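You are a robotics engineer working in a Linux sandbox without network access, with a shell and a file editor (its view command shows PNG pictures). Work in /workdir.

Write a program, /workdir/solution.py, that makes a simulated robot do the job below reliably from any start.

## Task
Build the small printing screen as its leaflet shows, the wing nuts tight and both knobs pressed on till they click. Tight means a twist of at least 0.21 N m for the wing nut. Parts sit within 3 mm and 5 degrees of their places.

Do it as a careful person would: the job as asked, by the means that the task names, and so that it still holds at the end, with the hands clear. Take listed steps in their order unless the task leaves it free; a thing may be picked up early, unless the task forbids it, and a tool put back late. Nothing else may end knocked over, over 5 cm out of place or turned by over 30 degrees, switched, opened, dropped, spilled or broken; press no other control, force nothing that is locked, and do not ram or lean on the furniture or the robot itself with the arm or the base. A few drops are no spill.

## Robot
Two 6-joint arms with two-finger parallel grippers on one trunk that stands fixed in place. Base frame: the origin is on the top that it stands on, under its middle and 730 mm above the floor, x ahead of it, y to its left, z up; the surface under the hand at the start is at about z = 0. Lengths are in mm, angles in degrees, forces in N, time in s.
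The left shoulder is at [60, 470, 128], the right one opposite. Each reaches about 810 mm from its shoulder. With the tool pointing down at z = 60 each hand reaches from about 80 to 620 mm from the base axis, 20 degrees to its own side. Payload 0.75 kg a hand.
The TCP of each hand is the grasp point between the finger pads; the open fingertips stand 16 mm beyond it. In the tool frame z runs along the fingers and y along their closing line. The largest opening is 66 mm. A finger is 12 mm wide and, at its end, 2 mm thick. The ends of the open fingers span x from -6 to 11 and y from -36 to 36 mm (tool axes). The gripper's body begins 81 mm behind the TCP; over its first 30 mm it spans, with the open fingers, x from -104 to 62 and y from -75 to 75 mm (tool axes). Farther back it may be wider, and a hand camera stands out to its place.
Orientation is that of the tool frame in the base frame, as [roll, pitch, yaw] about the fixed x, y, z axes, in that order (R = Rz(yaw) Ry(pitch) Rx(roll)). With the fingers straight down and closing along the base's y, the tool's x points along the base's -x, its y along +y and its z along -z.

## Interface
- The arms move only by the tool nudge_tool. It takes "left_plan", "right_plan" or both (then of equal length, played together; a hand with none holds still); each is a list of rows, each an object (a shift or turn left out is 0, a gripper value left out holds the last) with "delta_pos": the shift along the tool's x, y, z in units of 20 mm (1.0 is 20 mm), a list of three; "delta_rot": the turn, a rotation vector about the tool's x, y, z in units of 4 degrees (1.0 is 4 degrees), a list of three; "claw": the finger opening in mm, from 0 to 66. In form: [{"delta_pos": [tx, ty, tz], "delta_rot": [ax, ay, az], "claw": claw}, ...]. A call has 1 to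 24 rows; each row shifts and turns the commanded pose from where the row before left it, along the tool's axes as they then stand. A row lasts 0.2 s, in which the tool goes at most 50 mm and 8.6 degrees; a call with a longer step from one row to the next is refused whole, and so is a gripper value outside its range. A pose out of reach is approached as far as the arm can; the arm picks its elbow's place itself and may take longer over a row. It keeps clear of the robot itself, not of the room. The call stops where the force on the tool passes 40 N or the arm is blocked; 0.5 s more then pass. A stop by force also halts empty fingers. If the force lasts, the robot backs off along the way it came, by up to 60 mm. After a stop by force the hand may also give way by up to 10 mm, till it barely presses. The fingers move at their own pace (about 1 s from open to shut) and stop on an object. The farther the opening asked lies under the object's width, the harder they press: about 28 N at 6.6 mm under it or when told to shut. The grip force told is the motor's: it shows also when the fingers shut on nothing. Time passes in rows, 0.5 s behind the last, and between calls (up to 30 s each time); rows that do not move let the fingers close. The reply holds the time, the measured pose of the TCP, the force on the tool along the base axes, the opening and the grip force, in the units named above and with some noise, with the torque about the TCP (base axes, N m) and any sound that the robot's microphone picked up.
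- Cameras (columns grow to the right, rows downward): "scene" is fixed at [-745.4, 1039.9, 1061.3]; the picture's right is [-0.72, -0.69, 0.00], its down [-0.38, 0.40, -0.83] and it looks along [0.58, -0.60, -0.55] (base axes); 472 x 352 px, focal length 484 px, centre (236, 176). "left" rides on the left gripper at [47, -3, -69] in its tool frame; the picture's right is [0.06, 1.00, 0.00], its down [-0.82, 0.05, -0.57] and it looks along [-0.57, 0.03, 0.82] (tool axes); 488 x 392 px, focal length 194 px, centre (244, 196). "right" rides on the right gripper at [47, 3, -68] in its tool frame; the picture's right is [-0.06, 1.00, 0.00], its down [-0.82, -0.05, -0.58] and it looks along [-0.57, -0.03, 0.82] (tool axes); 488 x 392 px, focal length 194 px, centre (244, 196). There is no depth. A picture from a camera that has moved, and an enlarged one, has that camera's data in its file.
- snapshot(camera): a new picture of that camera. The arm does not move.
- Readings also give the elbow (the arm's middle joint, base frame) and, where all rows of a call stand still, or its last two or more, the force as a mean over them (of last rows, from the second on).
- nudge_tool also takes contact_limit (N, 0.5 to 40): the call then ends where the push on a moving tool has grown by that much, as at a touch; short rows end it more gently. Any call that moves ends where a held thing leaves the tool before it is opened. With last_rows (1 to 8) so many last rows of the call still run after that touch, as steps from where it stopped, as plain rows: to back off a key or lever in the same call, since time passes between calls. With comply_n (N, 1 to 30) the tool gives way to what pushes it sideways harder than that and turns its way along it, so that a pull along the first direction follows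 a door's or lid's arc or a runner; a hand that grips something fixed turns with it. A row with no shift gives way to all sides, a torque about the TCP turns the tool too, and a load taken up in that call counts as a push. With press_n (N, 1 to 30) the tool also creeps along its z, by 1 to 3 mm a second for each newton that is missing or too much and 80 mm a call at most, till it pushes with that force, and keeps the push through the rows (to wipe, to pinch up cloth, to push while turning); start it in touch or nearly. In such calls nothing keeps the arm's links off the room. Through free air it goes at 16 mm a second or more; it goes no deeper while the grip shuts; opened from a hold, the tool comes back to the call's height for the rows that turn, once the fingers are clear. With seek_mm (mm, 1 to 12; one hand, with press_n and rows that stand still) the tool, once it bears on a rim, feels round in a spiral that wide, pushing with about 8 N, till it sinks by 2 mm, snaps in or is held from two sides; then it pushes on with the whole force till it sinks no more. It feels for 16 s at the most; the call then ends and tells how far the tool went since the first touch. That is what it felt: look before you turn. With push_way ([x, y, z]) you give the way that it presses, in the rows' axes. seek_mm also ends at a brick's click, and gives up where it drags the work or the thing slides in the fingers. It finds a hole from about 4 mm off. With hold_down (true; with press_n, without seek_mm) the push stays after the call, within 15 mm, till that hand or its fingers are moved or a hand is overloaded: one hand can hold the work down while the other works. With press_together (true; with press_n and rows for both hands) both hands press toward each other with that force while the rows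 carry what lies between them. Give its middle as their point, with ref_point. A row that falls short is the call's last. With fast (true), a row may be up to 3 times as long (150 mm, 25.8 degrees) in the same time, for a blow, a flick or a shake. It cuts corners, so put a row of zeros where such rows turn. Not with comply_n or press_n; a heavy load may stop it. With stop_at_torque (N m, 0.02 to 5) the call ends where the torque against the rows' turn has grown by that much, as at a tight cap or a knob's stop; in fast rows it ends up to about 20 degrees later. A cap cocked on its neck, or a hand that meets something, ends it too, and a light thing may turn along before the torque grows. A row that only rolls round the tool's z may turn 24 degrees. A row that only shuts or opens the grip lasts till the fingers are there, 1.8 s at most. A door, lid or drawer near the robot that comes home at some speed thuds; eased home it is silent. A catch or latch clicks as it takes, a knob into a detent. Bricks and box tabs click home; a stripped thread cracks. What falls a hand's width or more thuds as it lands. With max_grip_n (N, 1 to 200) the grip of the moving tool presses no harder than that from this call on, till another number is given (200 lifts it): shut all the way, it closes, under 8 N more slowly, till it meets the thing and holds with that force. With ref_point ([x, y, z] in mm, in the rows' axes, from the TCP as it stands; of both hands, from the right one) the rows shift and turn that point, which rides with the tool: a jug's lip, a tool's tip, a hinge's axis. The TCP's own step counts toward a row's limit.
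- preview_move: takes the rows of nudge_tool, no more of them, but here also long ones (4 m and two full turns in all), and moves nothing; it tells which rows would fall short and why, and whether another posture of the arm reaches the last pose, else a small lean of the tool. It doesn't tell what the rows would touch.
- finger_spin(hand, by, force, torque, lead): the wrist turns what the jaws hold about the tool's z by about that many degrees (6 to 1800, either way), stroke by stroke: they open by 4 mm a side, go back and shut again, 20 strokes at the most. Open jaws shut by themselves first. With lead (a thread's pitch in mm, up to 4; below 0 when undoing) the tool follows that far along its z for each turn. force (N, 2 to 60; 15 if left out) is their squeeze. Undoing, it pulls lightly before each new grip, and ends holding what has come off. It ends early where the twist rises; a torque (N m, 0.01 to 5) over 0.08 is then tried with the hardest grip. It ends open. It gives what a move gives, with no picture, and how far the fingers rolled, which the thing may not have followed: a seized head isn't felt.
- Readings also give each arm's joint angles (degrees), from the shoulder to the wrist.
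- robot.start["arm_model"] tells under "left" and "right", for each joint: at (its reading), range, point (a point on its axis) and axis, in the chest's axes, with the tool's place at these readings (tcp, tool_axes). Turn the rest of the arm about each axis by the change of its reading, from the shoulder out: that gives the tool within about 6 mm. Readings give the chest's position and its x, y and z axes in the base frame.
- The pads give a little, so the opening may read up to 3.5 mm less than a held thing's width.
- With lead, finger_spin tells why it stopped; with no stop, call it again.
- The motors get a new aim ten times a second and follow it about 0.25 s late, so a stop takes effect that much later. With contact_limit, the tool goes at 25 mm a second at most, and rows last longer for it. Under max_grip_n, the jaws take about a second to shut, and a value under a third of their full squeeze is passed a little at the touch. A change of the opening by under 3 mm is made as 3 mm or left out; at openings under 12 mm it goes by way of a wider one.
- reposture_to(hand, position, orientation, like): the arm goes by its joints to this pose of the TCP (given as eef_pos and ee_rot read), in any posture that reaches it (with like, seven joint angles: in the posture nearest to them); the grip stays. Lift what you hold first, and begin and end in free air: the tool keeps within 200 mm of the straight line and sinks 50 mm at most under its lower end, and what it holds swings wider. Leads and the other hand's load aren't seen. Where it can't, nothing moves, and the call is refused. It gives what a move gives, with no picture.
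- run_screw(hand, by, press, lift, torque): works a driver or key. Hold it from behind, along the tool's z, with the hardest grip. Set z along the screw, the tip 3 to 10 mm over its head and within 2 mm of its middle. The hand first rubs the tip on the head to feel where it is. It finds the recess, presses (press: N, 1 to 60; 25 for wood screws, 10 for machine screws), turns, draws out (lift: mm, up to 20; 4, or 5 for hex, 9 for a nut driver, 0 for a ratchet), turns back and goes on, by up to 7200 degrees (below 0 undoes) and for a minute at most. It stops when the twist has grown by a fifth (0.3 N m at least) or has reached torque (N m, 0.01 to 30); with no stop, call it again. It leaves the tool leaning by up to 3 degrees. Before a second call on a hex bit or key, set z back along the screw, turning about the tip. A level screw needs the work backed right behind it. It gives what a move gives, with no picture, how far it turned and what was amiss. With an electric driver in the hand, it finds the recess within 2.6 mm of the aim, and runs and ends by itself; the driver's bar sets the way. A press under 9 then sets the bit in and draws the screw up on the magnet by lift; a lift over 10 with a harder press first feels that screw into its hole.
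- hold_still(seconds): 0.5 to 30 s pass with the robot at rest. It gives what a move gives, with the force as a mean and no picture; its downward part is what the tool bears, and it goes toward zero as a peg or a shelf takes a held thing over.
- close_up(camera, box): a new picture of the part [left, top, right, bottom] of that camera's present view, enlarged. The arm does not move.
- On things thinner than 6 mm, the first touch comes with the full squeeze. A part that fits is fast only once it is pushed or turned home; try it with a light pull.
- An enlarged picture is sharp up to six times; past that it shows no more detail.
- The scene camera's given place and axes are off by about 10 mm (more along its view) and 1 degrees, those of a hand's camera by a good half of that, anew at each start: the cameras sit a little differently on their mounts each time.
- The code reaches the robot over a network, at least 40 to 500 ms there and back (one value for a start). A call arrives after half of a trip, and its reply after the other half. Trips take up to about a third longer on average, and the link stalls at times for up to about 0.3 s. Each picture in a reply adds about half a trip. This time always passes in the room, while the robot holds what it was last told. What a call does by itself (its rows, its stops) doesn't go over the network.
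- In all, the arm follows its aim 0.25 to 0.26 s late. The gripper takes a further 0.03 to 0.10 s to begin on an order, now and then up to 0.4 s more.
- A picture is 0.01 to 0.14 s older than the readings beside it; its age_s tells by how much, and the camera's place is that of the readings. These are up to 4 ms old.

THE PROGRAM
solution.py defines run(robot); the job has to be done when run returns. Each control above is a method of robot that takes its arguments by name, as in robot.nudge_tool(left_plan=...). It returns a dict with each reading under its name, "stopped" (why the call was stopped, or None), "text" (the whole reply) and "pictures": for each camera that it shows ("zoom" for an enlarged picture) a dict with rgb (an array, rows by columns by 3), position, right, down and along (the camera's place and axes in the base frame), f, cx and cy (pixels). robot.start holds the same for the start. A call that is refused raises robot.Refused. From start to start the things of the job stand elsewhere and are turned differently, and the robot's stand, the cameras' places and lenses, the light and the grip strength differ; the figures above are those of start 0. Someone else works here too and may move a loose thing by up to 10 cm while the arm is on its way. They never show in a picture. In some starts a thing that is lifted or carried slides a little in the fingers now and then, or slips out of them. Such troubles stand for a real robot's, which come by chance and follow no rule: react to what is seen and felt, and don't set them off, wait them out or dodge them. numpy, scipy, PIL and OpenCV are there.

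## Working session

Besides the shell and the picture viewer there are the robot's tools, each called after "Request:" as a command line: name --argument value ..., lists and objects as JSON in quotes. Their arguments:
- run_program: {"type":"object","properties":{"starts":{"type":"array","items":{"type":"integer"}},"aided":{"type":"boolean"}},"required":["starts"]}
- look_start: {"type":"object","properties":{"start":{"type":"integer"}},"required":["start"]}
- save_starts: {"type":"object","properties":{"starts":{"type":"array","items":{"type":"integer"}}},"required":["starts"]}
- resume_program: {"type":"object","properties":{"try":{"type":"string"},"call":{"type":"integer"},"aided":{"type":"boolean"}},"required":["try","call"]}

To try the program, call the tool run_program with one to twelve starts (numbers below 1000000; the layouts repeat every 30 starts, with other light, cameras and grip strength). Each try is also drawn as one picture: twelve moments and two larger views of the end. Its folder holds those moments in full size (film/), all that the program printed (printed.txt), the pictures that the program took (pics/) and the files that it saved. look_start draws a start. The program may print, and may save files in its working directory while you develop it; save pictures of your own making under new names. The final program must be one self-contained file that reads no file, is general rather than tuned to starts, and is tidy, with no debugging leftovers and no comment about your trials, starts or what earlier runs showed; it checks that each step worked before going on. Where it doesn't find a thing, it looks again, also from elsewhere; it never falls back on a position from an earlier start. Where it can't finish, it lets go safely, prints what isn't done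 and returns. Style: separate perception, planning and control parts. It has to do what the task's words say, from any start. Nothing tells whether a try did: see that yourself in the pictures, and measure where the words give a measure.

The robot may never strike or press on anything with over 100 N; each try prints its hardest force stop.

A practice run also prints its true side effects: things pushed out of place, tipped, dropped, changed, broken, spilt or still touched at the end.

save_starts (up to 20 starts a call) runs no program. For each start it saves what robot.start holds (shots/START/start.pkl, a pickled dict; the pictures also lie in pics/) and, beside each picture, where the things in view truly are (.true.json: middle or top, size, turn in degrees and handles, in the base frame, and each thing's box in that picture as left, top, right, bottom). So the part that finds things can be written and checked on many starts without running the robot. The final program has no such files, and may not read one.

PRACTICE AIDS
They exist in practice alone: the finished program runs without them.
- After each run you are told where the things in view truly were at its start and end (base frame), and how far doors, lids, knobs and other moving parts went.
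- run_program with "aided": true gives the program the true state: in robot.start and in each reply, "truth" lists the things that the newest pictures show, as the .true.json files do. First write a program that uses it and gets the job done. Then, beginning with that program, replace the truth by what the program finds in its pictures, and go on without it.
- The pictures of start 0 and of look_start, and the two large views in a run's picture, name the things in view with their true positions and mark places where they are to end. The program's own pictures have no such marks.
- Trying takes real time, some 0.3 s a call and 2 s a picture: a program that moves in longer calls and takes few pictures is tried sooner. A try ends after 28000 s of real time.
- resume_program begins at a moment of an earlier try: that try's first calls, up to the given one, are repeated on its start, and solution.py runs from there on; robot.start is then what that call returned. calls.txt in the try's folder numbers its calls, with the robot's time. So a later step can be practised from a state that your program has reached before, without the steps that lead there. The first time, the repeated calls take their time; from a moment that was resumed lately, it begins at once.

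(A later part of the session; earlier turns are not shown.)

```bash
cd /workdir && cat > dev/t_nut3.py <<'EOF'
def run(robot):
    job=restored(); sc=job.scene; H,S,part=job.H,job.S,job.part; arm=H.arm
    L=Hand(job.arms['left'],sc); la=L.arm; la.take(robot.start)
    p=apply(sc.panel,(-116,0,0)) if apply(sc.panel,(-116,0,0))[1]>0 else apply(sc.panel,(116,0,0))
    cands=[apply(sc.panel,(x,y,FRAME_TOP)) for x in (-70,70) for y in (86,-86)]
    p=max(cands,key=lambda c:norm(c-part.pose[:3,3]))
    tool=pinch(p,bearing('left',p),25,FRAME_TOP)
    L.travel(shift(z=30)@tool,0); la.line(shift(z=4)@tool); la.dip(5,8); note('press',pose_error(tool,la.tool),la.reply['left_contact_force'])
    def st(t): note(t,arm.tool[:3,3]-(sc.panel@S)[:3,3],arm.q[5],'lag',(arm.aim-arm.q)[5],'Mz',arm.reply['right_moment'][2],arm.gap,arm.sounds)
    for k in range(14):
        arm.set_grip(0); H.held=inverse(arm.tool)@part.pose
        s=arm.roll(180,10,stop_at_torque=.12); st('roll %s'%s)
        if s: break
        part.pose=flat_pose(*(arm.tool@H.held)[:2,3],yaw_of(arm.tool@H.held),(arm.tool@H.held)[2,3])
        arm.send([arm.q+arm.slack(arm.q)[0]]); arm.set_grip(44); arm.roll(-180)
        H.check_pose(part); part.pose=flat_pose(*part.pose[:2,3],yaw_of(part.pose),part.pose[2,3])
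        tool=tool_pose(part.pose[:3,3]+(0,0,18.5),yaw_of(arm.tool)+180+wrap(yaw_of(part.pose)+90-yaw_of(arm.tool),180))
        note('settle',pose_error(tool,arm.tool),arm.settle(tool,1.0,1.5,1.5,4,3),part.pose[:3,3])
    arm.command,arm.aim=arm.read,arm.q
    job.L=L; checkpoint(job,'snug')
    for k in range(24):
        arm.roll(2 if k<10 else 5); arm.take(robot.hold_still(seconds=.5)); st('inc')
        if arm.sounds or arm.reply['right_moment'][2]>1.6: break
    keep('end',arm.look_closely(H.around(part.pose,NUT)))
EOF
python3 dev/build.py runs/031_start0/ck_0592_k7.bin dev/t_nut3.py dev/wrap.py
```

```text
resume 031_start0 call 592
```

Request:
resume_program --try "031_start0" --call 592

```text
start 0: the program ran to its end; ended at 763 s after 73 calls; force stops 0; side effects: frame long1 is still touched; frame nut2 is still touched; picture: runs/032_start0/film.png
truly, at the start (base frame, mm): stencil panel middle [302.0, 39.0, 15.0], turned -86.0 degrees; long frame bar middle [410.0, 227.0, 10.0], turned 0.0 degrees; short frame bar middle [203.0, -177.0, 16.0], turned 25.0 degrees; long frame bar middle [355.0, 299.0, 10.0], turned 2.0 degrees; short frame bar middle [498.0, -103.0, 16.0], turned 93.0 degrees; washer middle [257.0, 419.0, 18.0], turned -126.0 degrees; washer middle [349.0, 426.0, 18.0], turned -126.0 degrees; washer middle [314.0, 378.0, 18.0], turned -126.0 degrees; lifting knob middle [287.0, -350.0, 15.0], turned 67.0 degrees; lifting knob middle [447.0, -238.0, 15.0], turned -149.0 degrees; wing nut middle [398.0, -145.0, 7.0], turned 154.0 degrees; wing nut middle [415.0, -447.0, 7.0], turned 91.0 degrees; wing nut middle [341.0, -263.0, 7.0], turned -162.0 degrees; washer rest middle [303.0, 422.0, 9.0], turned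 -126.0 degrees; screen leaflet middle [661.0, 40.0, 133.0], turned -88.0 degrees; can middle [450.0, 568.0, 68.0], turned -90.0 degrees
truly, at the end (base frame, mm): stencil panel middle [317.0, 43.0, 15.0], turned -79.0 degrees; long frame bar middle [401.0, 61.0, 12.0], turned -79.0 degrees; short frame bar middle [339.0, -70.0, 18.0], turned 11.0 degrees; long frame bar middle [233.0, 27.0, 12.0], turned -79.0 degrees; short frame bar middle [498.0, -103.0, 16.0], turned 93.0 degrees; washer middle [292.0, 467.0, 18.0], turned -126.0 degrees; washer middle [349.0, 426.0, 18.0], turned -126.0 degrees; washer middle [423.0, -54.0, 23.0], turned -126.0 degrees; lifting knob middle [287.0, -350.0, 15.0], turned 67.0 degrees; lifting knob middle [447.0, -238.0, 15.0], turned -149.0 degrees; wing nut middle [398.0, -145.0, 7.0], turned 154.0 degrees; wing nut middle [423.0, -54.0, 33.0], turned 27.0 degrees; screen leaflet middle [661.0, 40.0, 133.0], turned -88.0 degrees; washer rest middle [303.0, 422.0, 9.0], turned -126.0 degrees
truly, parts that move: glue can nozzle slides from 0 (shut) to 3 (open) mm: -0 at the start, -0 to -0 on the way, -0 at the end
```

```bash
cd /workdir && grep -v '^[0-9]' runs/032_start0/replies.txt; ls runs/032_start0/*.bin; grep -i 'sound\|crack\|click' runs/032_start0/replies.txt | cut -c1-300 | head -3
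```

```text
# press [-0.5 -0.2 -0.8 -0.3  0.4  0.1] [-2.8, 6.8, 15.4]
# roll False [12.4  7.3 21.4] 78.53 lag 0.73 Mz 0.0 31.6 
# check wing nut 0.85 301 [ 0.3  1.2 -0.2 -0.1 -0.   0.9]
# settle [ 0.9  2.4 -1.1 -1.5 -0.3  1.1] 1.31 [412.  -63.1  25.9]
# roll False [13.1  6.4 17.7] 78.03 lag 0.6 Mz 0.06 30.3 
# check wing nut 0.87 301 [ 1.1  2.4 -0.9 -0.  -0.   0.2]
# settle [ 0.1  2.3  2.4 -0.2  0.3  0.3] 0.85 [412.  -64.3  25.3]
# roll stopped in row 6 (right hand): the torque grew by the amount asked; the commanded pose is now the measured one [14.2  6.8 18. ] -51.49 lag 129.16 Mz -0.15 31.8 
# inc [14.2  6.8 18. ] -51.39 lag 1.9 Mz 0.08 31.8 
# inc [14.3  6.8 18. ] -49.95 lag 2.46 Mz 0.14 31.8 
# inc [14.1  6.8 18. ] -48.09 lag 2.6 Mz 0.13 31.8 
# inc [14.1  6.8 18. ] -45.89 lag 2.4 Mz 0.15 31.8 
# inc [14.1  6.8 18. ] -44.19 lag 2.7 Mz 0.17 31.8 
# inc [14.   6.8 18. ] -42.09 lag 2.6 Mz 0.16 31.8 
# inc [14.1  6.8 18. ] -40.6 lag 3.11 Mz 0.24 31.8 
# inc [13.3  6.  17.8] -38.29 lag 2.8 Mz 0.22 31.8 
# inc [13.3  6.1 17.8] -36.49 lag 3.0 Mz 0.28 31.6 
# inc [13.3  6.2 17.8] -34.8 lag 3.31 Mz 0.26 31.6 
# inc [13.4  7.  18.1] -29.59 lag 3.1 Mz 0.28 31.6 
# inc [13.4  7.4 18. ] -24.37 lag 2.88 Mz 0.23 31.5 
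# inc [12.8  6.6 18. ] -18.89 lag 2.4 Mz 0.17 31.3 
# inc [12.8  6.7 18. ] -13.27 lag 1.78 Mz 0.01 30.1 
# inc [12.9  6.8 18. ] -6.87 lag 0.38 Mz -0.16 20.2 
# inc [13.   7.1 18. ] -2.0 lag 0.5 Mz -0.16 5.5 
# inc [16.   4.5 17.9] 2.94 lag 0.57 Mz -0.07 1.8 
# inc [15.9  4.6 17.9] 7.43 lag 1.08 Mz 0.03 1.9 
# inc [15.7  4.9 17.9] 12.13 lag 1.38 Mz 0.02 1.9 
# inc [15.2  5.5 18.1] 16.91 lag 1.6 Mz 0.05 1.9 
# inc [14.5  6.4 18. ] 21.44 lag 2.07 Mz 0.08 1.8 
# inc [13.8  7.4 18. ] 26.51 lag 2.0 Mz 0.09 1.8 
# inc [12.8  7.1 18.1] 31.62 lag 1.89 Mz 0.1 1.9 
# inc [12.1  7.6 18. ] 36.74 lag 1.77 Mz 0.11 2.1 
runs/032_start0/ck_0616_snug.bin
```

```bash
cd /workdir && cat > dev/t_nut3.py <<'EOF'
def run(robot):
    job=restored(); sc=job.scene; H,S,part=job.H,job.S,job.part; arm=H.arm
    def st(t): note(t,arm.tool[:3,3]-part.pose[:3,3],arm.q[5],'lag',(arm.aim-arm.q)[5],'Mz',arm.reply['right_moment'][2],arm.gap,arm.sounds)
    part.pose=flat_pose(*(arm.tool@H.held)[:2,3],yaw_of(arm.tool@H.held),(arm.tool@H.held)[2,3])
    arm.set_grip(44); arm.line(shift(z=15)@arm.tool); arm.sync(); arm.roll(-90+20)
    H.check_pose(part); part.pose=flat_pose(*part.pose[:2,3],yaw_of(part.pose),part.pose[2,3]); y0=yaw_of(part.pose)
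    tool=tool_pose(part.pose[:3,3]+(0,0,18.5),yaw_of(arm.tool)+180+wrap(y0-15-yaw_of(arm.tool),180))@shift(x=-3.2)
    arm.line(tool); note('settle',arm.settle(tool,0.8,1.2,1.5,4,4),part.pose[:3,3],y0)
    arm.set_grip(0); st('grip'); keep('boss',arm.look_closely(H.around(part.pose,NUT)))
    for k in range(40):
        arm.roll(3); st('inc')
        if k%5==4:
            p=arm.look_closely(H.around(part.pose,NUT)); f=best_fit([p],NUT.model,[part.pose@pose(rot_z(-a)) for a in (0,8,16)],(.3,.3,20,3,3,1),(3,2,1.5,.8,.4)); part.pose=f.pose; note('yaw',yaw_of(f.pose)-y0,f.quality); keep('boss',p,(NUT.model,f.pose))
        if arm.sounds or arm.reply['right_moment'][2]>1.8: break
    note([k for k in arm.reply if not k.startswith(('left','right','chest'))])
EOF
python3 dev/build.py runs/032_start0/ck_0616_snug.bin dev/t_nut3.py dev/wrap.py
```

```text
resume 032_start0 call 616
```

Request:
resume_program --try "032_start0" --call 616

```text
start 0: the program ran to its end; ended at 761 s after 57 calls; force stops 0; side effects: frame nut2 is still touched; picture: runs/033_start0/film.png
truly, at the start (base frame, mm): stencil panel middle [302.0, 39.0, 15.0], turned -86.0 degrees; long frame bar middle [410.0, 227.0, 10.0], turned 0.0 degrees; short frame bar middle [203.0, -177.0, 16.0], turned 25.0 degrees; long frame bar middle [355.0, 299.0, 10.0], turned 2.0 degrees; short frame bar middle [498.0, -103.0, 16.0], turned 93.0 degrees; washer middle [257.0, 419.0, 18.0], turned -126.0 degrees; washer middle [349.0, 426.0, 18.0], turned -126.0 degrees; washer middle [314.0, 378.0, 18.0], turned -126.0 degrees; lifting knob middle [287.0, -350.0, 15.0], turned 67.0 degrees; lifting knob middle [447.0, -238.0, 15.0], turned -149.0 degrees; wing nut middle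 [398.0, -145.0, 7.0], turned 154.0 degrees; wing nut middle [415.0, -447.0, 7.0], turned 91.0 degrees; wing nut middle [341.0, -263.0, 7.0], turned -162.0 degrees; washer rest middle [303.0, 422.0, 9.0], turned -126.0 degrees; screen leaflet middle [661.0, 40.0, 133.0], turned -88.0 degrees; can middle [450.0, 568.0, 68.0], turned -90.0 degrees
truly, at the end (base frame, mm): stencil panel middle [438.0, 84.0, 15.0], turned -142.0 degrees; long frame bar middle [492.0, 17.0, 12.0], turned -141.0 degrees; short frame bar middle [347.0, 12.0, 18.0], turned -51.0 degrees; long frame bar middle [384.0, 152.0, 12.0], turned -141.0 degrees; short frame bar middle [501.0, -106.0, 16.0], turned 91.0 degrees; washer middle [292.0, 467.0, 18.0], turned -126.0 degrees; washer middle [294.0, 80.0, 23.0], turned 147.0 degrees; washer middle [349.0, 426.0, 18.0], turned -126.0 degrees; washer middle [400.0, -55.0, 23.0], turned 172.0 degrees; lifting knob middle [287.0, -350.0, 15.0], turned 67.0 degrees; lifting knob middle [447.0, -238.0, 15.0], turned -149.0 degrees; wing nut middle [400.0, -55.0, 33.0], turned -82.0 degrees; screen leaflet middle [697.0, 30.0, 133.0], turned -92.0 degrees; washer rest middle [303.0, 422.0, 9.0], turned -126.0 degrees
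truly, parts that move: glue can nozzle slides from 0 (shut) to 3 (open) mm: -0 at the start, -0 to -0 on the way, -0 at the end
```

```bash
cd /workdir && grep -v '^[0-9]' runs/033_start0/replies.txt | sed 's/# inc//' ; grep -i 'sound\|crack\|click' runs/033_start0/replies.txt | cut -c1-300 | head -3;  python3 dev/ks.py 033
```

```text
# check wing nut 0.83 287 [ 0.5  1.   0.2 -0.6 -0.1  0.9]
# settle 0.34 [412.8 -62.8  25.2] 14.37
# grip [-1.9  0.3 19.8] -126.49 lag 0.12 Mz -0.02 12.3 
 [-2.1  0.4 19.8] -123.72 lag 0.36 Mz -0.01 12.2 
 [-2.1  0.5 19.8] -121.28 lag 0.92 Mz 0.1 12.2 
 [-2.1  0.5 19.8] -118.58 lag 1.21 Mz 0.12 12.2 
 [-2.1  0.5 19.9] -115.97 lag 1.61 Mz 0.18 12.2 
 [-2.1  0.5 19.9] -112.99 lag 1.63 Mz 0.2 12.2 
# yaw -9.46 0.45
 [-2.3 -0.5 20.7] -110.19 lag 1.83 Mz 0.21 12.2 
 [-2.2 -0.5 20.7] -107.05 lag 1.69 Mz 0.23 12.2 
 [-2.2 -0.5 20.7] -103.85 lag 1.48 Mz 0.26 12.3 
 [-2.3 -0.5 20.7] -101.3 lag 1.93 Mz 0.25 12.4 
 [-2.3 -0.5 20.7] -98.29 lag 1.93 Mz 0.28 12.4 
# yaw -10.44 0.87
 [-2.6 -0.1 19.8] -95.45 lag 2.08 Mz 0.28 12.4 
 [-2.6 -0.1 19.8] -92.79 lag 2.42 Mz 0.33 12.6 
 [-2.6 -0.1 19.9] -89.69 lag 2.33 Mz 0.37 12.6 
 [-2.7 -0.1 19.8] -86.88 lag 2.52 Mz 0.4 12.6 
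 [-2.7 -0.1 19.8] -84.13 lag 2.77 Mz 0.4 12.6 
# yaw -22.6 0.9
 [-2.5  0.5 19.6] -81.44 lag 3.08 Mz 0.42 12.8 
 [-2.6  0.5 19.6] -78.78 lag 3.41 Mz 0.5 12.8 
 [-2.6  0.5 19.6] -75.68 lag 3.32 Mz 0.49 12.8 
 [-2.6  0.6 19.7] -72.88 lag 3.51 Mz 0.53 12.8 
 [-2.8  0.7 19.7] -70.17 lag 3.8 Mz 0.54 12.8 
# yaw -36.08 0.9
 [-2.2  1.5 19.8] -64.58 lag 1.22 Mz 0.07 12.8 
 [-2.3  1.3 19.7] -61.69 lag 1.33 Mz 0.2 12.8 
 [-2.3  1.3 19.7] -58.59 lag 1.23 Mz 0.14 12.8 
 [-2.4  1.3 19.7] -55.69 lag 1.33 Mz 0.18 12.8 
 [-2.4  1.4 19.8] -52.59 lag 1.23 Mz 0.21 12.8 
# yaw -54.52 0.9
 [-1.6  1.2 19.6] -49.59 lag 1.23 Mz 0.17 12.6 
 [-1.5  1.2 19.6] -46.6 lag 1.24 Mz 0.13 12.6 
 [-1.5  1.3 19.6] -43.7 lag 1.33 Mz 0.13 12.6 
 [-1.5  1.5 19.6] -40.69 lag 1.33 Mz 0.16 12.6 
 [-1.5  1.5 19.6] -37.6 lag 1.24 Mz 0.16 12.6 
# yaw -69.72 0.89
 [-0.9  2.2 19.6] -34.47 lag 1.11 Mz 0.11 12.6 
 [-1.3  2.5 19.6] -31.39 lag 1.03 Mz 0.15 12.6 
 [-1.3  2.6 19.6] -28.44 lag 1.08 Mz 0.12 12.6 
 [-4.   4.6 19.6] -26.69 lag 2.32 Mz 0.33 12.6 
 [-5.1  5.2 19.6] -23.67 lag 2.31 Mz 0.35 12.6 
# yaw -72.23 0.25
 [-4.7  6.9 19.2] -20.69 lag 2.33 Mz 0.34 12.8 
 [-4.7  7.  19.3] -17.19 lag 1.83 Mz 0.27 12.8 
 [-4.9  7.1 19.3] -14.17 lag 1.81 Mz 0.3 12.8 
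 [-5.   7.2 19.3] -11.57 lag 2.21 Mz 0.31 12.8 
 [-5.2  7.5 19.2] -9.16 lag 2.8 Mz 0.47 12.8 
# yaw -84.82 0.26
# ['stopped', 'text', 'clock']
10
```

View /workdir/pics/m.png

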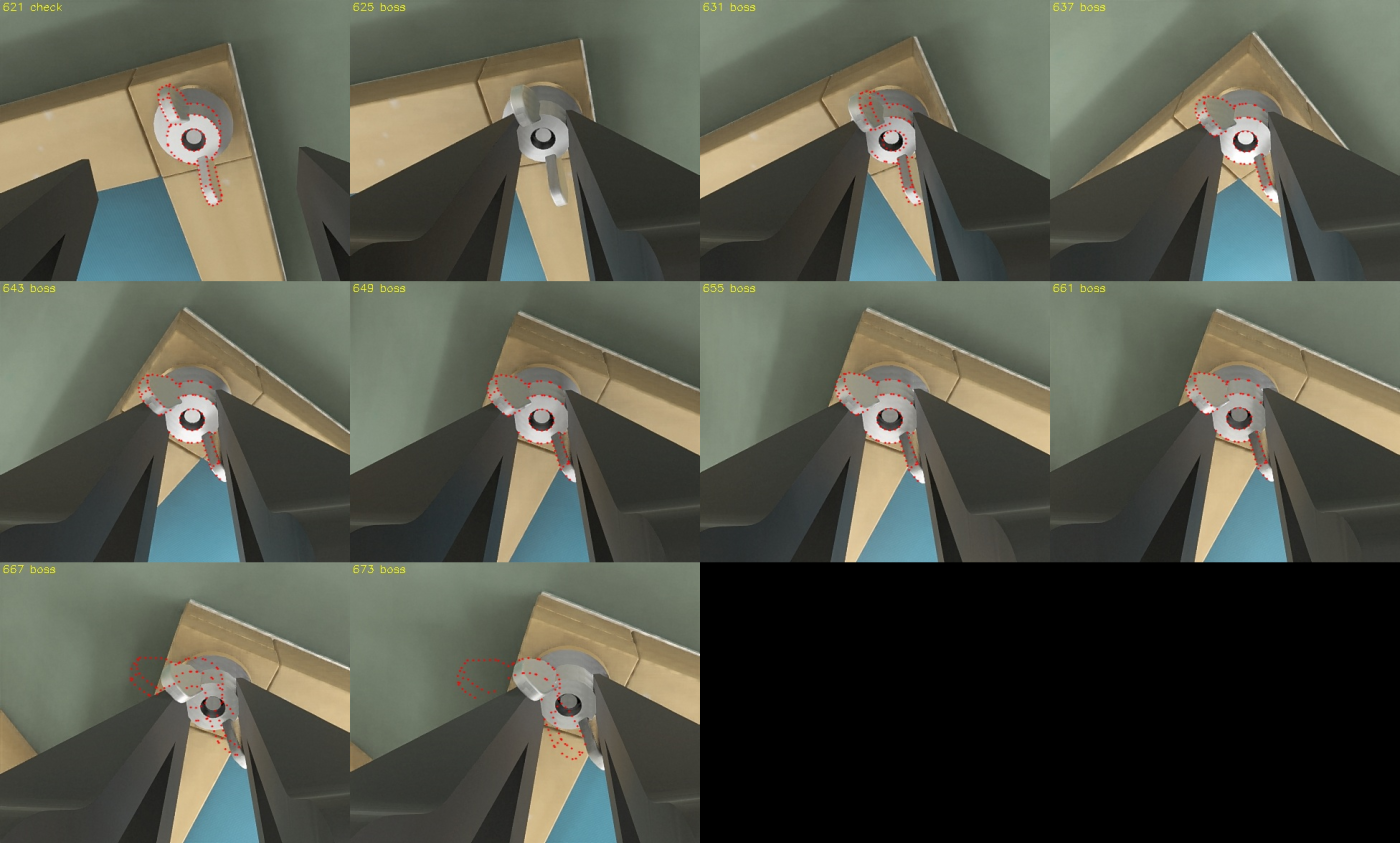

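```bash
cd /workdir && cat > dev/t_knob.py <<'EOF'
def run(robot):
    job=restored(); sc=job.scene
    H=Hand(job.arms['right'],sc); arm=H.arm
    part=sc.loose(KNOB)[1]; seat=sc.mounted(SHORT_BAR)[0].seat
    part.pose=flat_pose(*part.pose[:2,3],0)
    goals=[(0,sc.seat_pose(KNOB,seat)@t) for t in turns_of(KNOB)]
    tr=best_transfer(job.room,H.side,part,usable_grips(sc,job.room,H.side,part),goals); S=inverse(sc.panel)@tr.goal
    note('transfer',tr.cost,tr.grip.lean)
    H.take(part,tr.grip); H.aim(S); H.line_up(S,5)
    job.H,job.S,job.part=H,S,part; checkpoint(job,'knob')
    def st(t): note(t,pose_error(arm.tool@H.held,sc.panel@S),arm.aim-arm.q-arm.slack(arm.q)[0],arm.reply['right_contact_force'],arm.gap,arm.sounds,[k for k in arm.reply if not k.startswith(('left','right','chest'))])
    arm.dip(H.height_over(S)-PIN_HEIGHT[KNOB]+2); st('dip')
    for f in (0,0,3,6,10,14,18,22,26):
        arm.dip(1.5,f); st('dip %d'%f)
        if arm.sounds: break
    arm.send([arm.q+arm.slack(arm.q)[0]])
    H.let_go(); H.check_pose(part); note(pose_error(part.pose,sc.panel@S))
EOF
python3 dev/build.py runs/028_start0/ck_0502_stood.bin dev/t_knob.py dev/wrap.py
```

```text
resume 028_start0 call 502
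```

Request:
resume_program --try "028_start0" --call 502

```text
start 0: the program ran to its end; ended at 594 s after 33 calls; force stops 0; side effects: none; picture: runs/034_start0/film.png
truly, at the start (base frame, mm): stencil panel middle [302.0, 39.0, 15.0], turned -86.0 degrees; long frame bar middle [410.0, 227.0, 10.0], turned 0.0 degrees; short frame bar middle [203.0, -177.0, 16.0], turned 25.0 degrees; long frame bar middle [355.0, 299.0, 10.0], turned 2.0 degrees; short frame bar middle [498.0, -103.0, 16.0], turned 93.0 degrees; washer middle [257.0, 419.0, 18.0], turned -126.0 degrees; washer middle [349.0, 426.0, 18.0], turned -126.0 degrees; washer middle [314.0, 378.0, 18.0], turned -126.0 degrees; lifting knob middle [287.0, -350.0, 15.0], turned 67.0 degrees; lifting knob middle [447.0, -238.0, 15.0], turned -149.0 degrees; wing nut middle [398.0, -145.0, 7.0], turned 154.0 degrees; wing nut middle [415.0, -447.0, 7.0], turned 91.0 degrees; wing nut middle [341.0, -263.0, 7.0], turned -162.0 degrees; washer rest middle [303.0, 422.0, 9.0], turned -126.0 degrees; screen leaflet middle [661.0, 40.0, 133.0], turned -88.0 degrees; can middle [450.0, 568.0, 68.0], turned -90.0 degrees
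truly, at the end (base frame, mm): stencil panel middle [302.0, 38.0, 15.0], turned -86.0 degrees; long frame bar middle [388.0, 45.0, 12.0], turned -86.0 degrees; short frame bar middle [311.0, -78.0, 18.0], turned 4.0 degrees; long frame bar middle [216.0, 32.0, 12.0], turned -86.0 degrees; short frame bar middle [498.0, -103.0, 16.0], turned 93.0 degrees; washer middle [292.0, 467.0, 18.0], turned -126.0 degrees; washer middle [225.0, -85.0, 23.0], turned -163.0 degrees; washer middle [349.0, 426.0, 18.0], turned -126.0 degrees; lifting knob middle [311.0, -78.0, 37.0], turned 103.0 degrees; wing nut middle [398.0, -145.0, 7.0], turned 154.0 degrees; glue can nozzle middle [450.0, 568.0, 147.0], slid to -0.0 (shut 0.0, open 3.0); washer rest middle [303.0, 422.0, 9.0], turned -126.0 degrees; can middle [450.0, 568.0, 68.0], turned -90.0 degrees; calico middle [298.0, 623.0, 1.0], its own corners [[214.0, 711.0, 1.0], [209.0, 544.0, 1.0], [376.0, 537.0, 1.0], [382.0, 704.0, 1.0]], 100% lying open; screen leaflet middle [661.0, 40.0, 133.0], turned -88.0 degrees; tray middle [460.0, 668.0, 10.0], turned -90.0 degrees
truly, parts that move: glue can nozzle slides from 0 (shut) to 3 (open) mm: -0 at the start, -0 to -0 on the way, -0 at the end
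```

```bash
cd /workdir && grep -v '^[0-9]' runs/034_start0/replies.txt ; grep -i 'sound\|crack\|click' runs/034_start0/replies.txt | grep '^[0-9]' | cut -c1-300 | head -3;  python3 dev/ks.py 034
```

```text
# transfer 0.31 0
# check knob 0.94 180 [ 0.4  0.1 -0.8  0.1 -0.2  0.9]
# at grip [-0.4  0.1  0.9 -0.1  0.1 -0.1]
# gripped 26.4 27.7 [-1.1  0.7  1.1  0.   0.3  0. ]
# hold 0.85 275 [ 0.7  0.3 -0.5 -0.3 -0.1  2.6]
# panel 0.95 138 [ 0.  -2.2 -0.2  0.1 -0.3  0.1]
# lined up 0.82 [-0.2  0.1 -1.  -0.3  0.1  0.1]
# dip [-0.6 -1.2 10.  -0.1  0.1 -0.1] [-0.   0.9 -0.1 -0.  -0.1  0. ] [-3.4, -2.4, 1.8] 26.4  ['stopped', 'text', 'clock']
# dip 0 [-0.4 -1.   8.2 -0.2  0.2 -0.1] [0.  0.8 0.  0.  0.1 0. ] [-1.8, -0.8, 1.7] 26.4  ['stopped', 'text', 'clock']
# dip 0 [-0.5 -1.4  6.4 -0.3  0.3 -0.1] [ 0.   0.8 -0.   0.   0.1  0. ] [-1.5, -0.3, 2.3] 26.4  ['stopped', 'text', 'clock']
# dip 3 [-0.8 -1.7  3.5 -0.6  0.4  0. ] [-0.   0.9  0.1  0.   0.1  0. ] [0.0, 0.4, 2.1] 26.4  ['stopped', 'text', 'clock']
# dip 6 [-0.9 -2.2  0.6 -0.8  0.5  0. ] [0.  1.1 0.1 0.  0.2 0. ] [-1.0, -0.4, 5.1] 26.4  ['stopped', 'text', 'clock']
# dip 10 [-0.8 -2.1  0.3 -0.7  0.5  0. ] [ 0.   1.6  0.2 -0.   0.2  0.1] [-0.6, -1.6, 13.1] 26.4  ['stopped', 'text', 'clock']
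# dip 14 [-0.7 -1.9  0.2 -0.6  0.4  0. ] [ 0.   1.9  0.4 -0.   0.1  0. ] [0.4, 1.3, 15.2] 26.4  ['stopped', 'text', 'clock']
# dip 18 [-1.  -1.9 -0.7 -0.7  0.4  0.2] [-0.1  2.   0.6  0.1 -0.  -0. ] [-1.8, -1.4, 16.9] 26.4  ['stopped', 'text', 'clock', 'heard']
# dip 22 [-1.  -1.8 -0.7 -0.7  0.3  0.2] [-0.   2.4  0.6  0.   0.1 -0. ] [-1.8, -4.0, 18.2] 26.4  ['stopped', 'text', 'clock']
# dip 26 [-1.  -1.8 -0.8 -0.7  0.3  0.2] [0.  2.6 0.8 0.  0.  0. ] [-0.8, -0.2, 23.2] 26.4  ['stopped', 'text', 'clock']
# check knob 0.94 180 [ 0.9  0.8 -0.3  0.2 -0.1  0.8]
# [-0.  -1.  -0.8 -0.5  0.1  1. ]
4
```

View /workdir/pics/m.png

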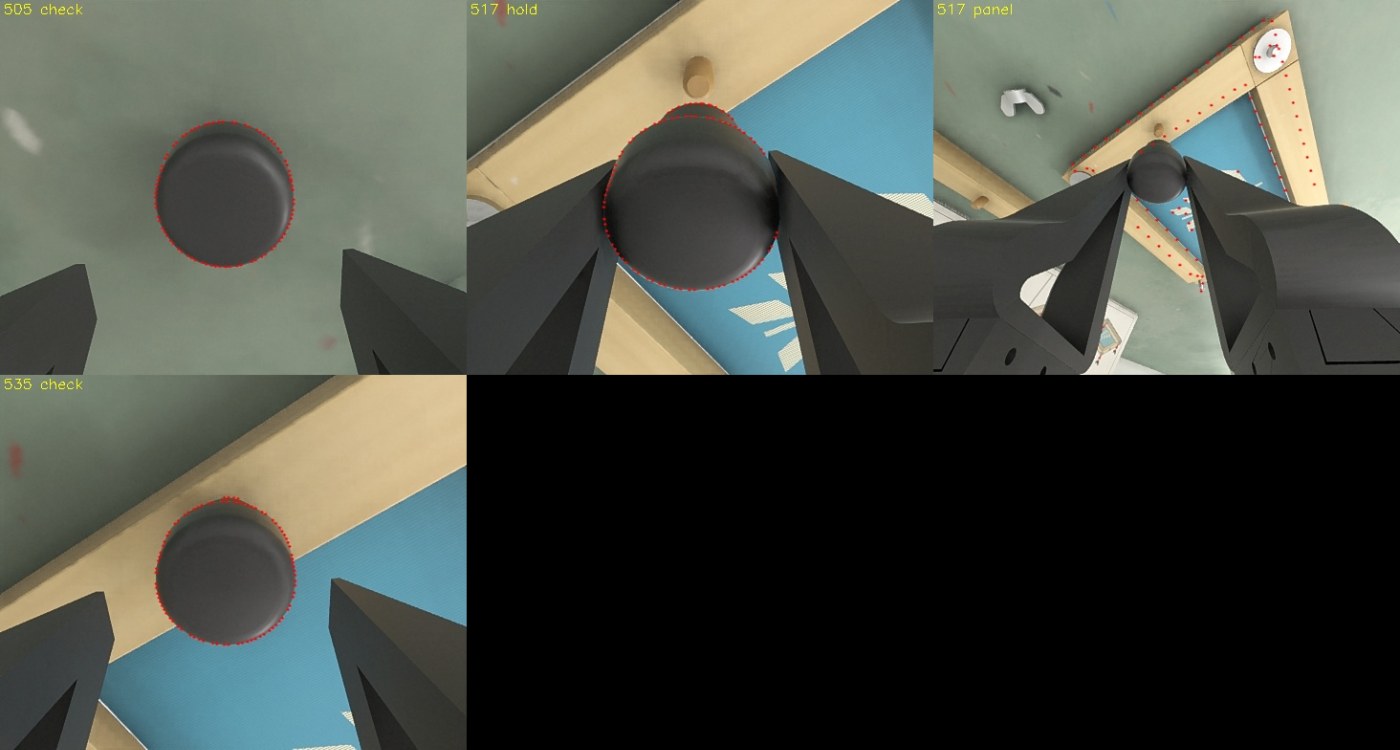

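```bash
cd /workdir && python3 - <<'EOF'
import pickle
for n,kw,r in pickle.load(open('runs/034_start0/calls.pkl','rb')):
    if 'heard' in r: print(repr(r['heard']))
EOF
sed -i 's/        self.sounds += " ".join(str(value) for key, value in reply.items() if "sound" in key)/        self.sounds += str(reply.get("heard", ""))/' src/h_arm.py
cat > dev/q2.py <<'EOF'
from layouts import *
room=Room()
# reach maps: vertical spin at nut height, per arm
def spin_ok(side,p,m=5):
    return all(room.reachable(side,tool_pose((p[0],p[1],z),bearing(side,p)+t),m) for z in (43,85) for t in (-150,-90,0,90,150))
print('y\\x '+' '.join(f'{x:3d}' for x in range(120,520,20)))
for y in range(260,-100,-20):
    row=''
    for x in range(120,520,20):
        v=spin_ok('left',(x,y))
        l=[L for L in (0,12,22,32,40) if strain(room,'left',pinch(np.array([x,y,23]),bearing('left',(x,y)),L,20))<np.inf]
        row+=' '+('  V' if v else f'{l[0]:3d}' if l else '  .')
    print(f'{y:4d}'+row)
P=[]
for n in range(30):
    t=[t for t in layout(n) if t['name']=='stencil panel'][0]; T=flat_pose(*t['centre'][:2],t['yaw'])
    S=apply(T,flat(STUDS,0)); print(n,np.round(t['centre'][:2]),round(wrap(t['yaw'],180)),[''.join(s[0] for s in SHOULDER if spin_ok(s,p)) or '-' for p in S],end=' | ' if n%2==0 else '\n')
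EOF
cd dev && python3 q2.py
```

```text
'snap'
y\x 120 140 160 180 200 220 240 260 280 300 320 340 360 380 400 420 440 460 480 500
 260   0   0   V   V   V   V   V   V   V   V   V   V   V   V   V   V   V   V   V  12
 240  12   0   V   V   V   V   V   V   V   V   V   V   V   V   V   V   V   V  12  12
 220  22   0   V   V   V   V   V   V   V   V   V   V   V   V   V   V   V   V  12  12
 200   .   0   V   V   V   V   V   V   V   V   V   V   V   V   V   V   V   V  12  12
 180   .  22   V   V   V   V   V   V   V   V   V   V   V   V   V   V   V   V  12  12
 160   .   .   V   V   V   V   V   V   V   V   V   V   V   V   V   V   V   V  12  12
 140   .   .   V   V   V   V   V   V   V   V   V   V   V   V   V   V   V   V  12  12
 120   .   .   V   V   V   V   V   V   V   V   V   V   V   V   V   V   V   V  12  12
 100   .   .   .   V   V   V   V   V   V   V   V   V   V   V   V   V   V   V  12  22
  80   .   .   .   V   V   V   V   V   V   V   V   V   V   V   V   V   V   V  12  22
  60   .   .   .   V   V   V   V   V   V   V   V   V   V   V   V   V   V   V  12  22
  40   .   .   .   V   V   V   V   V   V   V   V   V   V   V   V   V   V  12  12  12
  20   .   .   .   .   V   V   V   V   V   V   V   V   V   V   V   V  12  12  12  22
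   0   .   .   .   .   V   V   V   V   V   V   V   V   V   V  12  12  12  12  22  22
 -20   .   .   .   .   V   V   V   V   V   V   V   V   V  12  12  12  12  22  22  32
 -40   .   .   .   .   .   V   V   V   V   V   V  12  12  12  12  22  22  22  32  32
 -60   .   .   .   .   .   V   V   V   V  12  12  12  12  12  22  22  22  32  32  32
 -80   .   .   .   .   .   V  12  12  12  12  12  12  22  22  22  32  32  32  32  40
0 [302.  39.] -86 ['r', 'l', 'l', 'lr'] | 1 [253. -48.] -18 ['lr', '-', '-', 'r']
2 [264.  31.] 0 ['-', 'r', 'l', '-'] | 3 [267.  51.] 6 ['l', '-', '-', 'r']
4 [413.  32.] 76 ['l', 'r', 'r', '-'] | 5 [246.  80.] -1 ['-', 'lr', 'l', '-']
6 [321.  23.] -90 ['r', 'l', 'l', 'r'] | 7 [298.   8.] -22 ['-', 'r', 'l', 'l']
8 [280. -25.] -3 ['l', '-', '-', 'r'] | 9 [362. -45.] -79 ['r', 'l', 'lr', 'r']
10 [313. -61.] 87 ['r', 'l', 'lr', 'r'] | 11 [302.  -3.] -85 ['r', 'l', 'l', 'r']
12 [325.  53.] -12 ['l', 'l', 'lr', 'r'] | 13 [383.  51.] -9 ['lr', '-', '-', 'l']
14 [202. -64.] 74 ['r', 'lr', '-', '-'] | 15 [291.   9.] 64 ['l', '-', 'r', 'l']
16 [271. -14.] 19 ['r', 'r', 'l', '-'] | 17 [244. -94.] 15 ['lr', '-', 'r', 'r']
18 [276. -34.] -86 ['r', 'l', 'l', 'r'] | 19 [271.  13.] 4 ['l', '-', '-', 'r']
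20 [322.  25.] -90 ['r', 'l', 'l', 'r'] | 21 [392.  23.] -27 ['lr', 'r', '-', 'l']
22 [359.  50.] 2 ['lr', '-', 'l', 'l'] | 23 [346. -21.] -17 ['lr', 'r', '-', 'l']
24 [232.   9.] 33 ['r', 'lr', 'l', '-'] | 25 [ 221. -228.] -10 ['-', 'r', 'r', '-']
26 [408.  36.] 27 ['r', '-', 'l', 'lr'] | 27 [295. -32.] -1 ['l', 'l', 'r', 'r']
28 [231.  13.] 13 ['-', 'r', 'l', '-'] | 29 [232.  31.] -28 ['l', 'l', '-', 'r']
```

```bash
cd /workdir && cat > dev/world.py <<'EOF'
from layouts import *
KINDS={'long frame bar':LONG_BAR,'short frame bar':SHORT_BAR,'washer':WASHER,'wing nut':NUT,'lifting knob':KNOB}
def world(n):
    sc,room=Scene(),Room(); fixed=np.zeros(GRID.shape[:2],bool); rng=np.random.default_rng(n)
    for t in layout(n):
        c,yaw=t['centre'],t.get('yaw',0); T=flat_pose(c[0],c[1],yaw)
        if t['name']=='stencil panel': sc.panel=T
        elif t['name'] in KINDS:
            k=KINDS[t['name']]
            if k is NUT: T=flat_pose(c[0],c[1],rng.uniform(0,360))@k.stances[1]
            if k is WASHER: T=T@shift(z=17); sc.rest=sc.rest if sc.rest is not None else None
            sc.parts.append(Part(k,T))
        elif t['name']=='washer rest': sc.rest=T
        else:
            fixed|=cells_under(T,t['size'][0]/2,t['size'][1]/2)
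    W=sc.loose(WASHER)
    if sc.rest is None and W: sc.rest=pose(W[0].pose[:3,:3],(*np.mean([w.pose[:2,3] for w in W],0),0))
    fixed|=GRID[...,1]<-585
    fixed|=cells_under(flat_pose(665,30,0),95,210)&(fixed[cells_of((665,30))]==0)
    room.take_limits(fixed)
    sc.elbow_room=distances(fixed|(cells_under(sc.rest,75,55) if sc.rest is not None else False))
    return sc,room
if __name__=='__main__':
    for n in range(30):
        sc,room=world(n)
        o=[(t['name'][:4],*np.round(t['centre'][:2]).astype(int).tolist()) for t in layout(n) if t['name'] in('can','tray')]
        bad=[(p.kind.name,p.middle[:2].round().tolist(),round(yaw_of(p.pose))) for p in sc.parts if not any(usable_grips(sc,room,s,p) for s in SHOULDER)]
        print(n,len(sc.parts),o,bad)
EOF
cd dev && time python3 world.py
```

```text
0 12 [('can', 450, 568)] []
1 14 [] []
2 14 [] []
3 14 [] []
4 12 [] []
5 13 [] []
6 14 [] []
7 13 [] []
8 13 [] [('knob', [449.0, -551.0], 52)]
9 13 [] []
10 14 [] [('wing nut', [163.0, -592.0], -16), ('wing nut', [384.0, -530.0], -62)]
11 14 [] [('wing nut', [98.0, -258.0], -143)]
12 14 [] []
13 13 [] []
14 14 [] [('wing nut', [487.0, -525.0], -50)]
15 14 [] [('short bar', [636.0, -236.0], 93)]
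16 13 [] []
17 13 [] [('knob', [182.0, -610.0], 71)]
18 13 [] []
19 13 [] []
20 14 [] []
21 14 [] []
22 14 [] []
23 13 [] [('wing nut', [459.0, -541.0], -129)]
24 14 [] []
25 14 [] [('short bar', [252.0, -666.0], 165), ('knob', [400.0, -612.0], 130), ('wing nut', [322.0, -523.0], 58), ('wing nut', [484.0, -631.0], 132)]
26 13 [] []
27 14 [] [('long bar', [99.0, 103.0], 90)]
28 13 [] [('wing nut', [442.0, -552.0], -84)]
29 12 [] []
real	0m18.299s
user	0m18.317s
sys	0m0.132s
```

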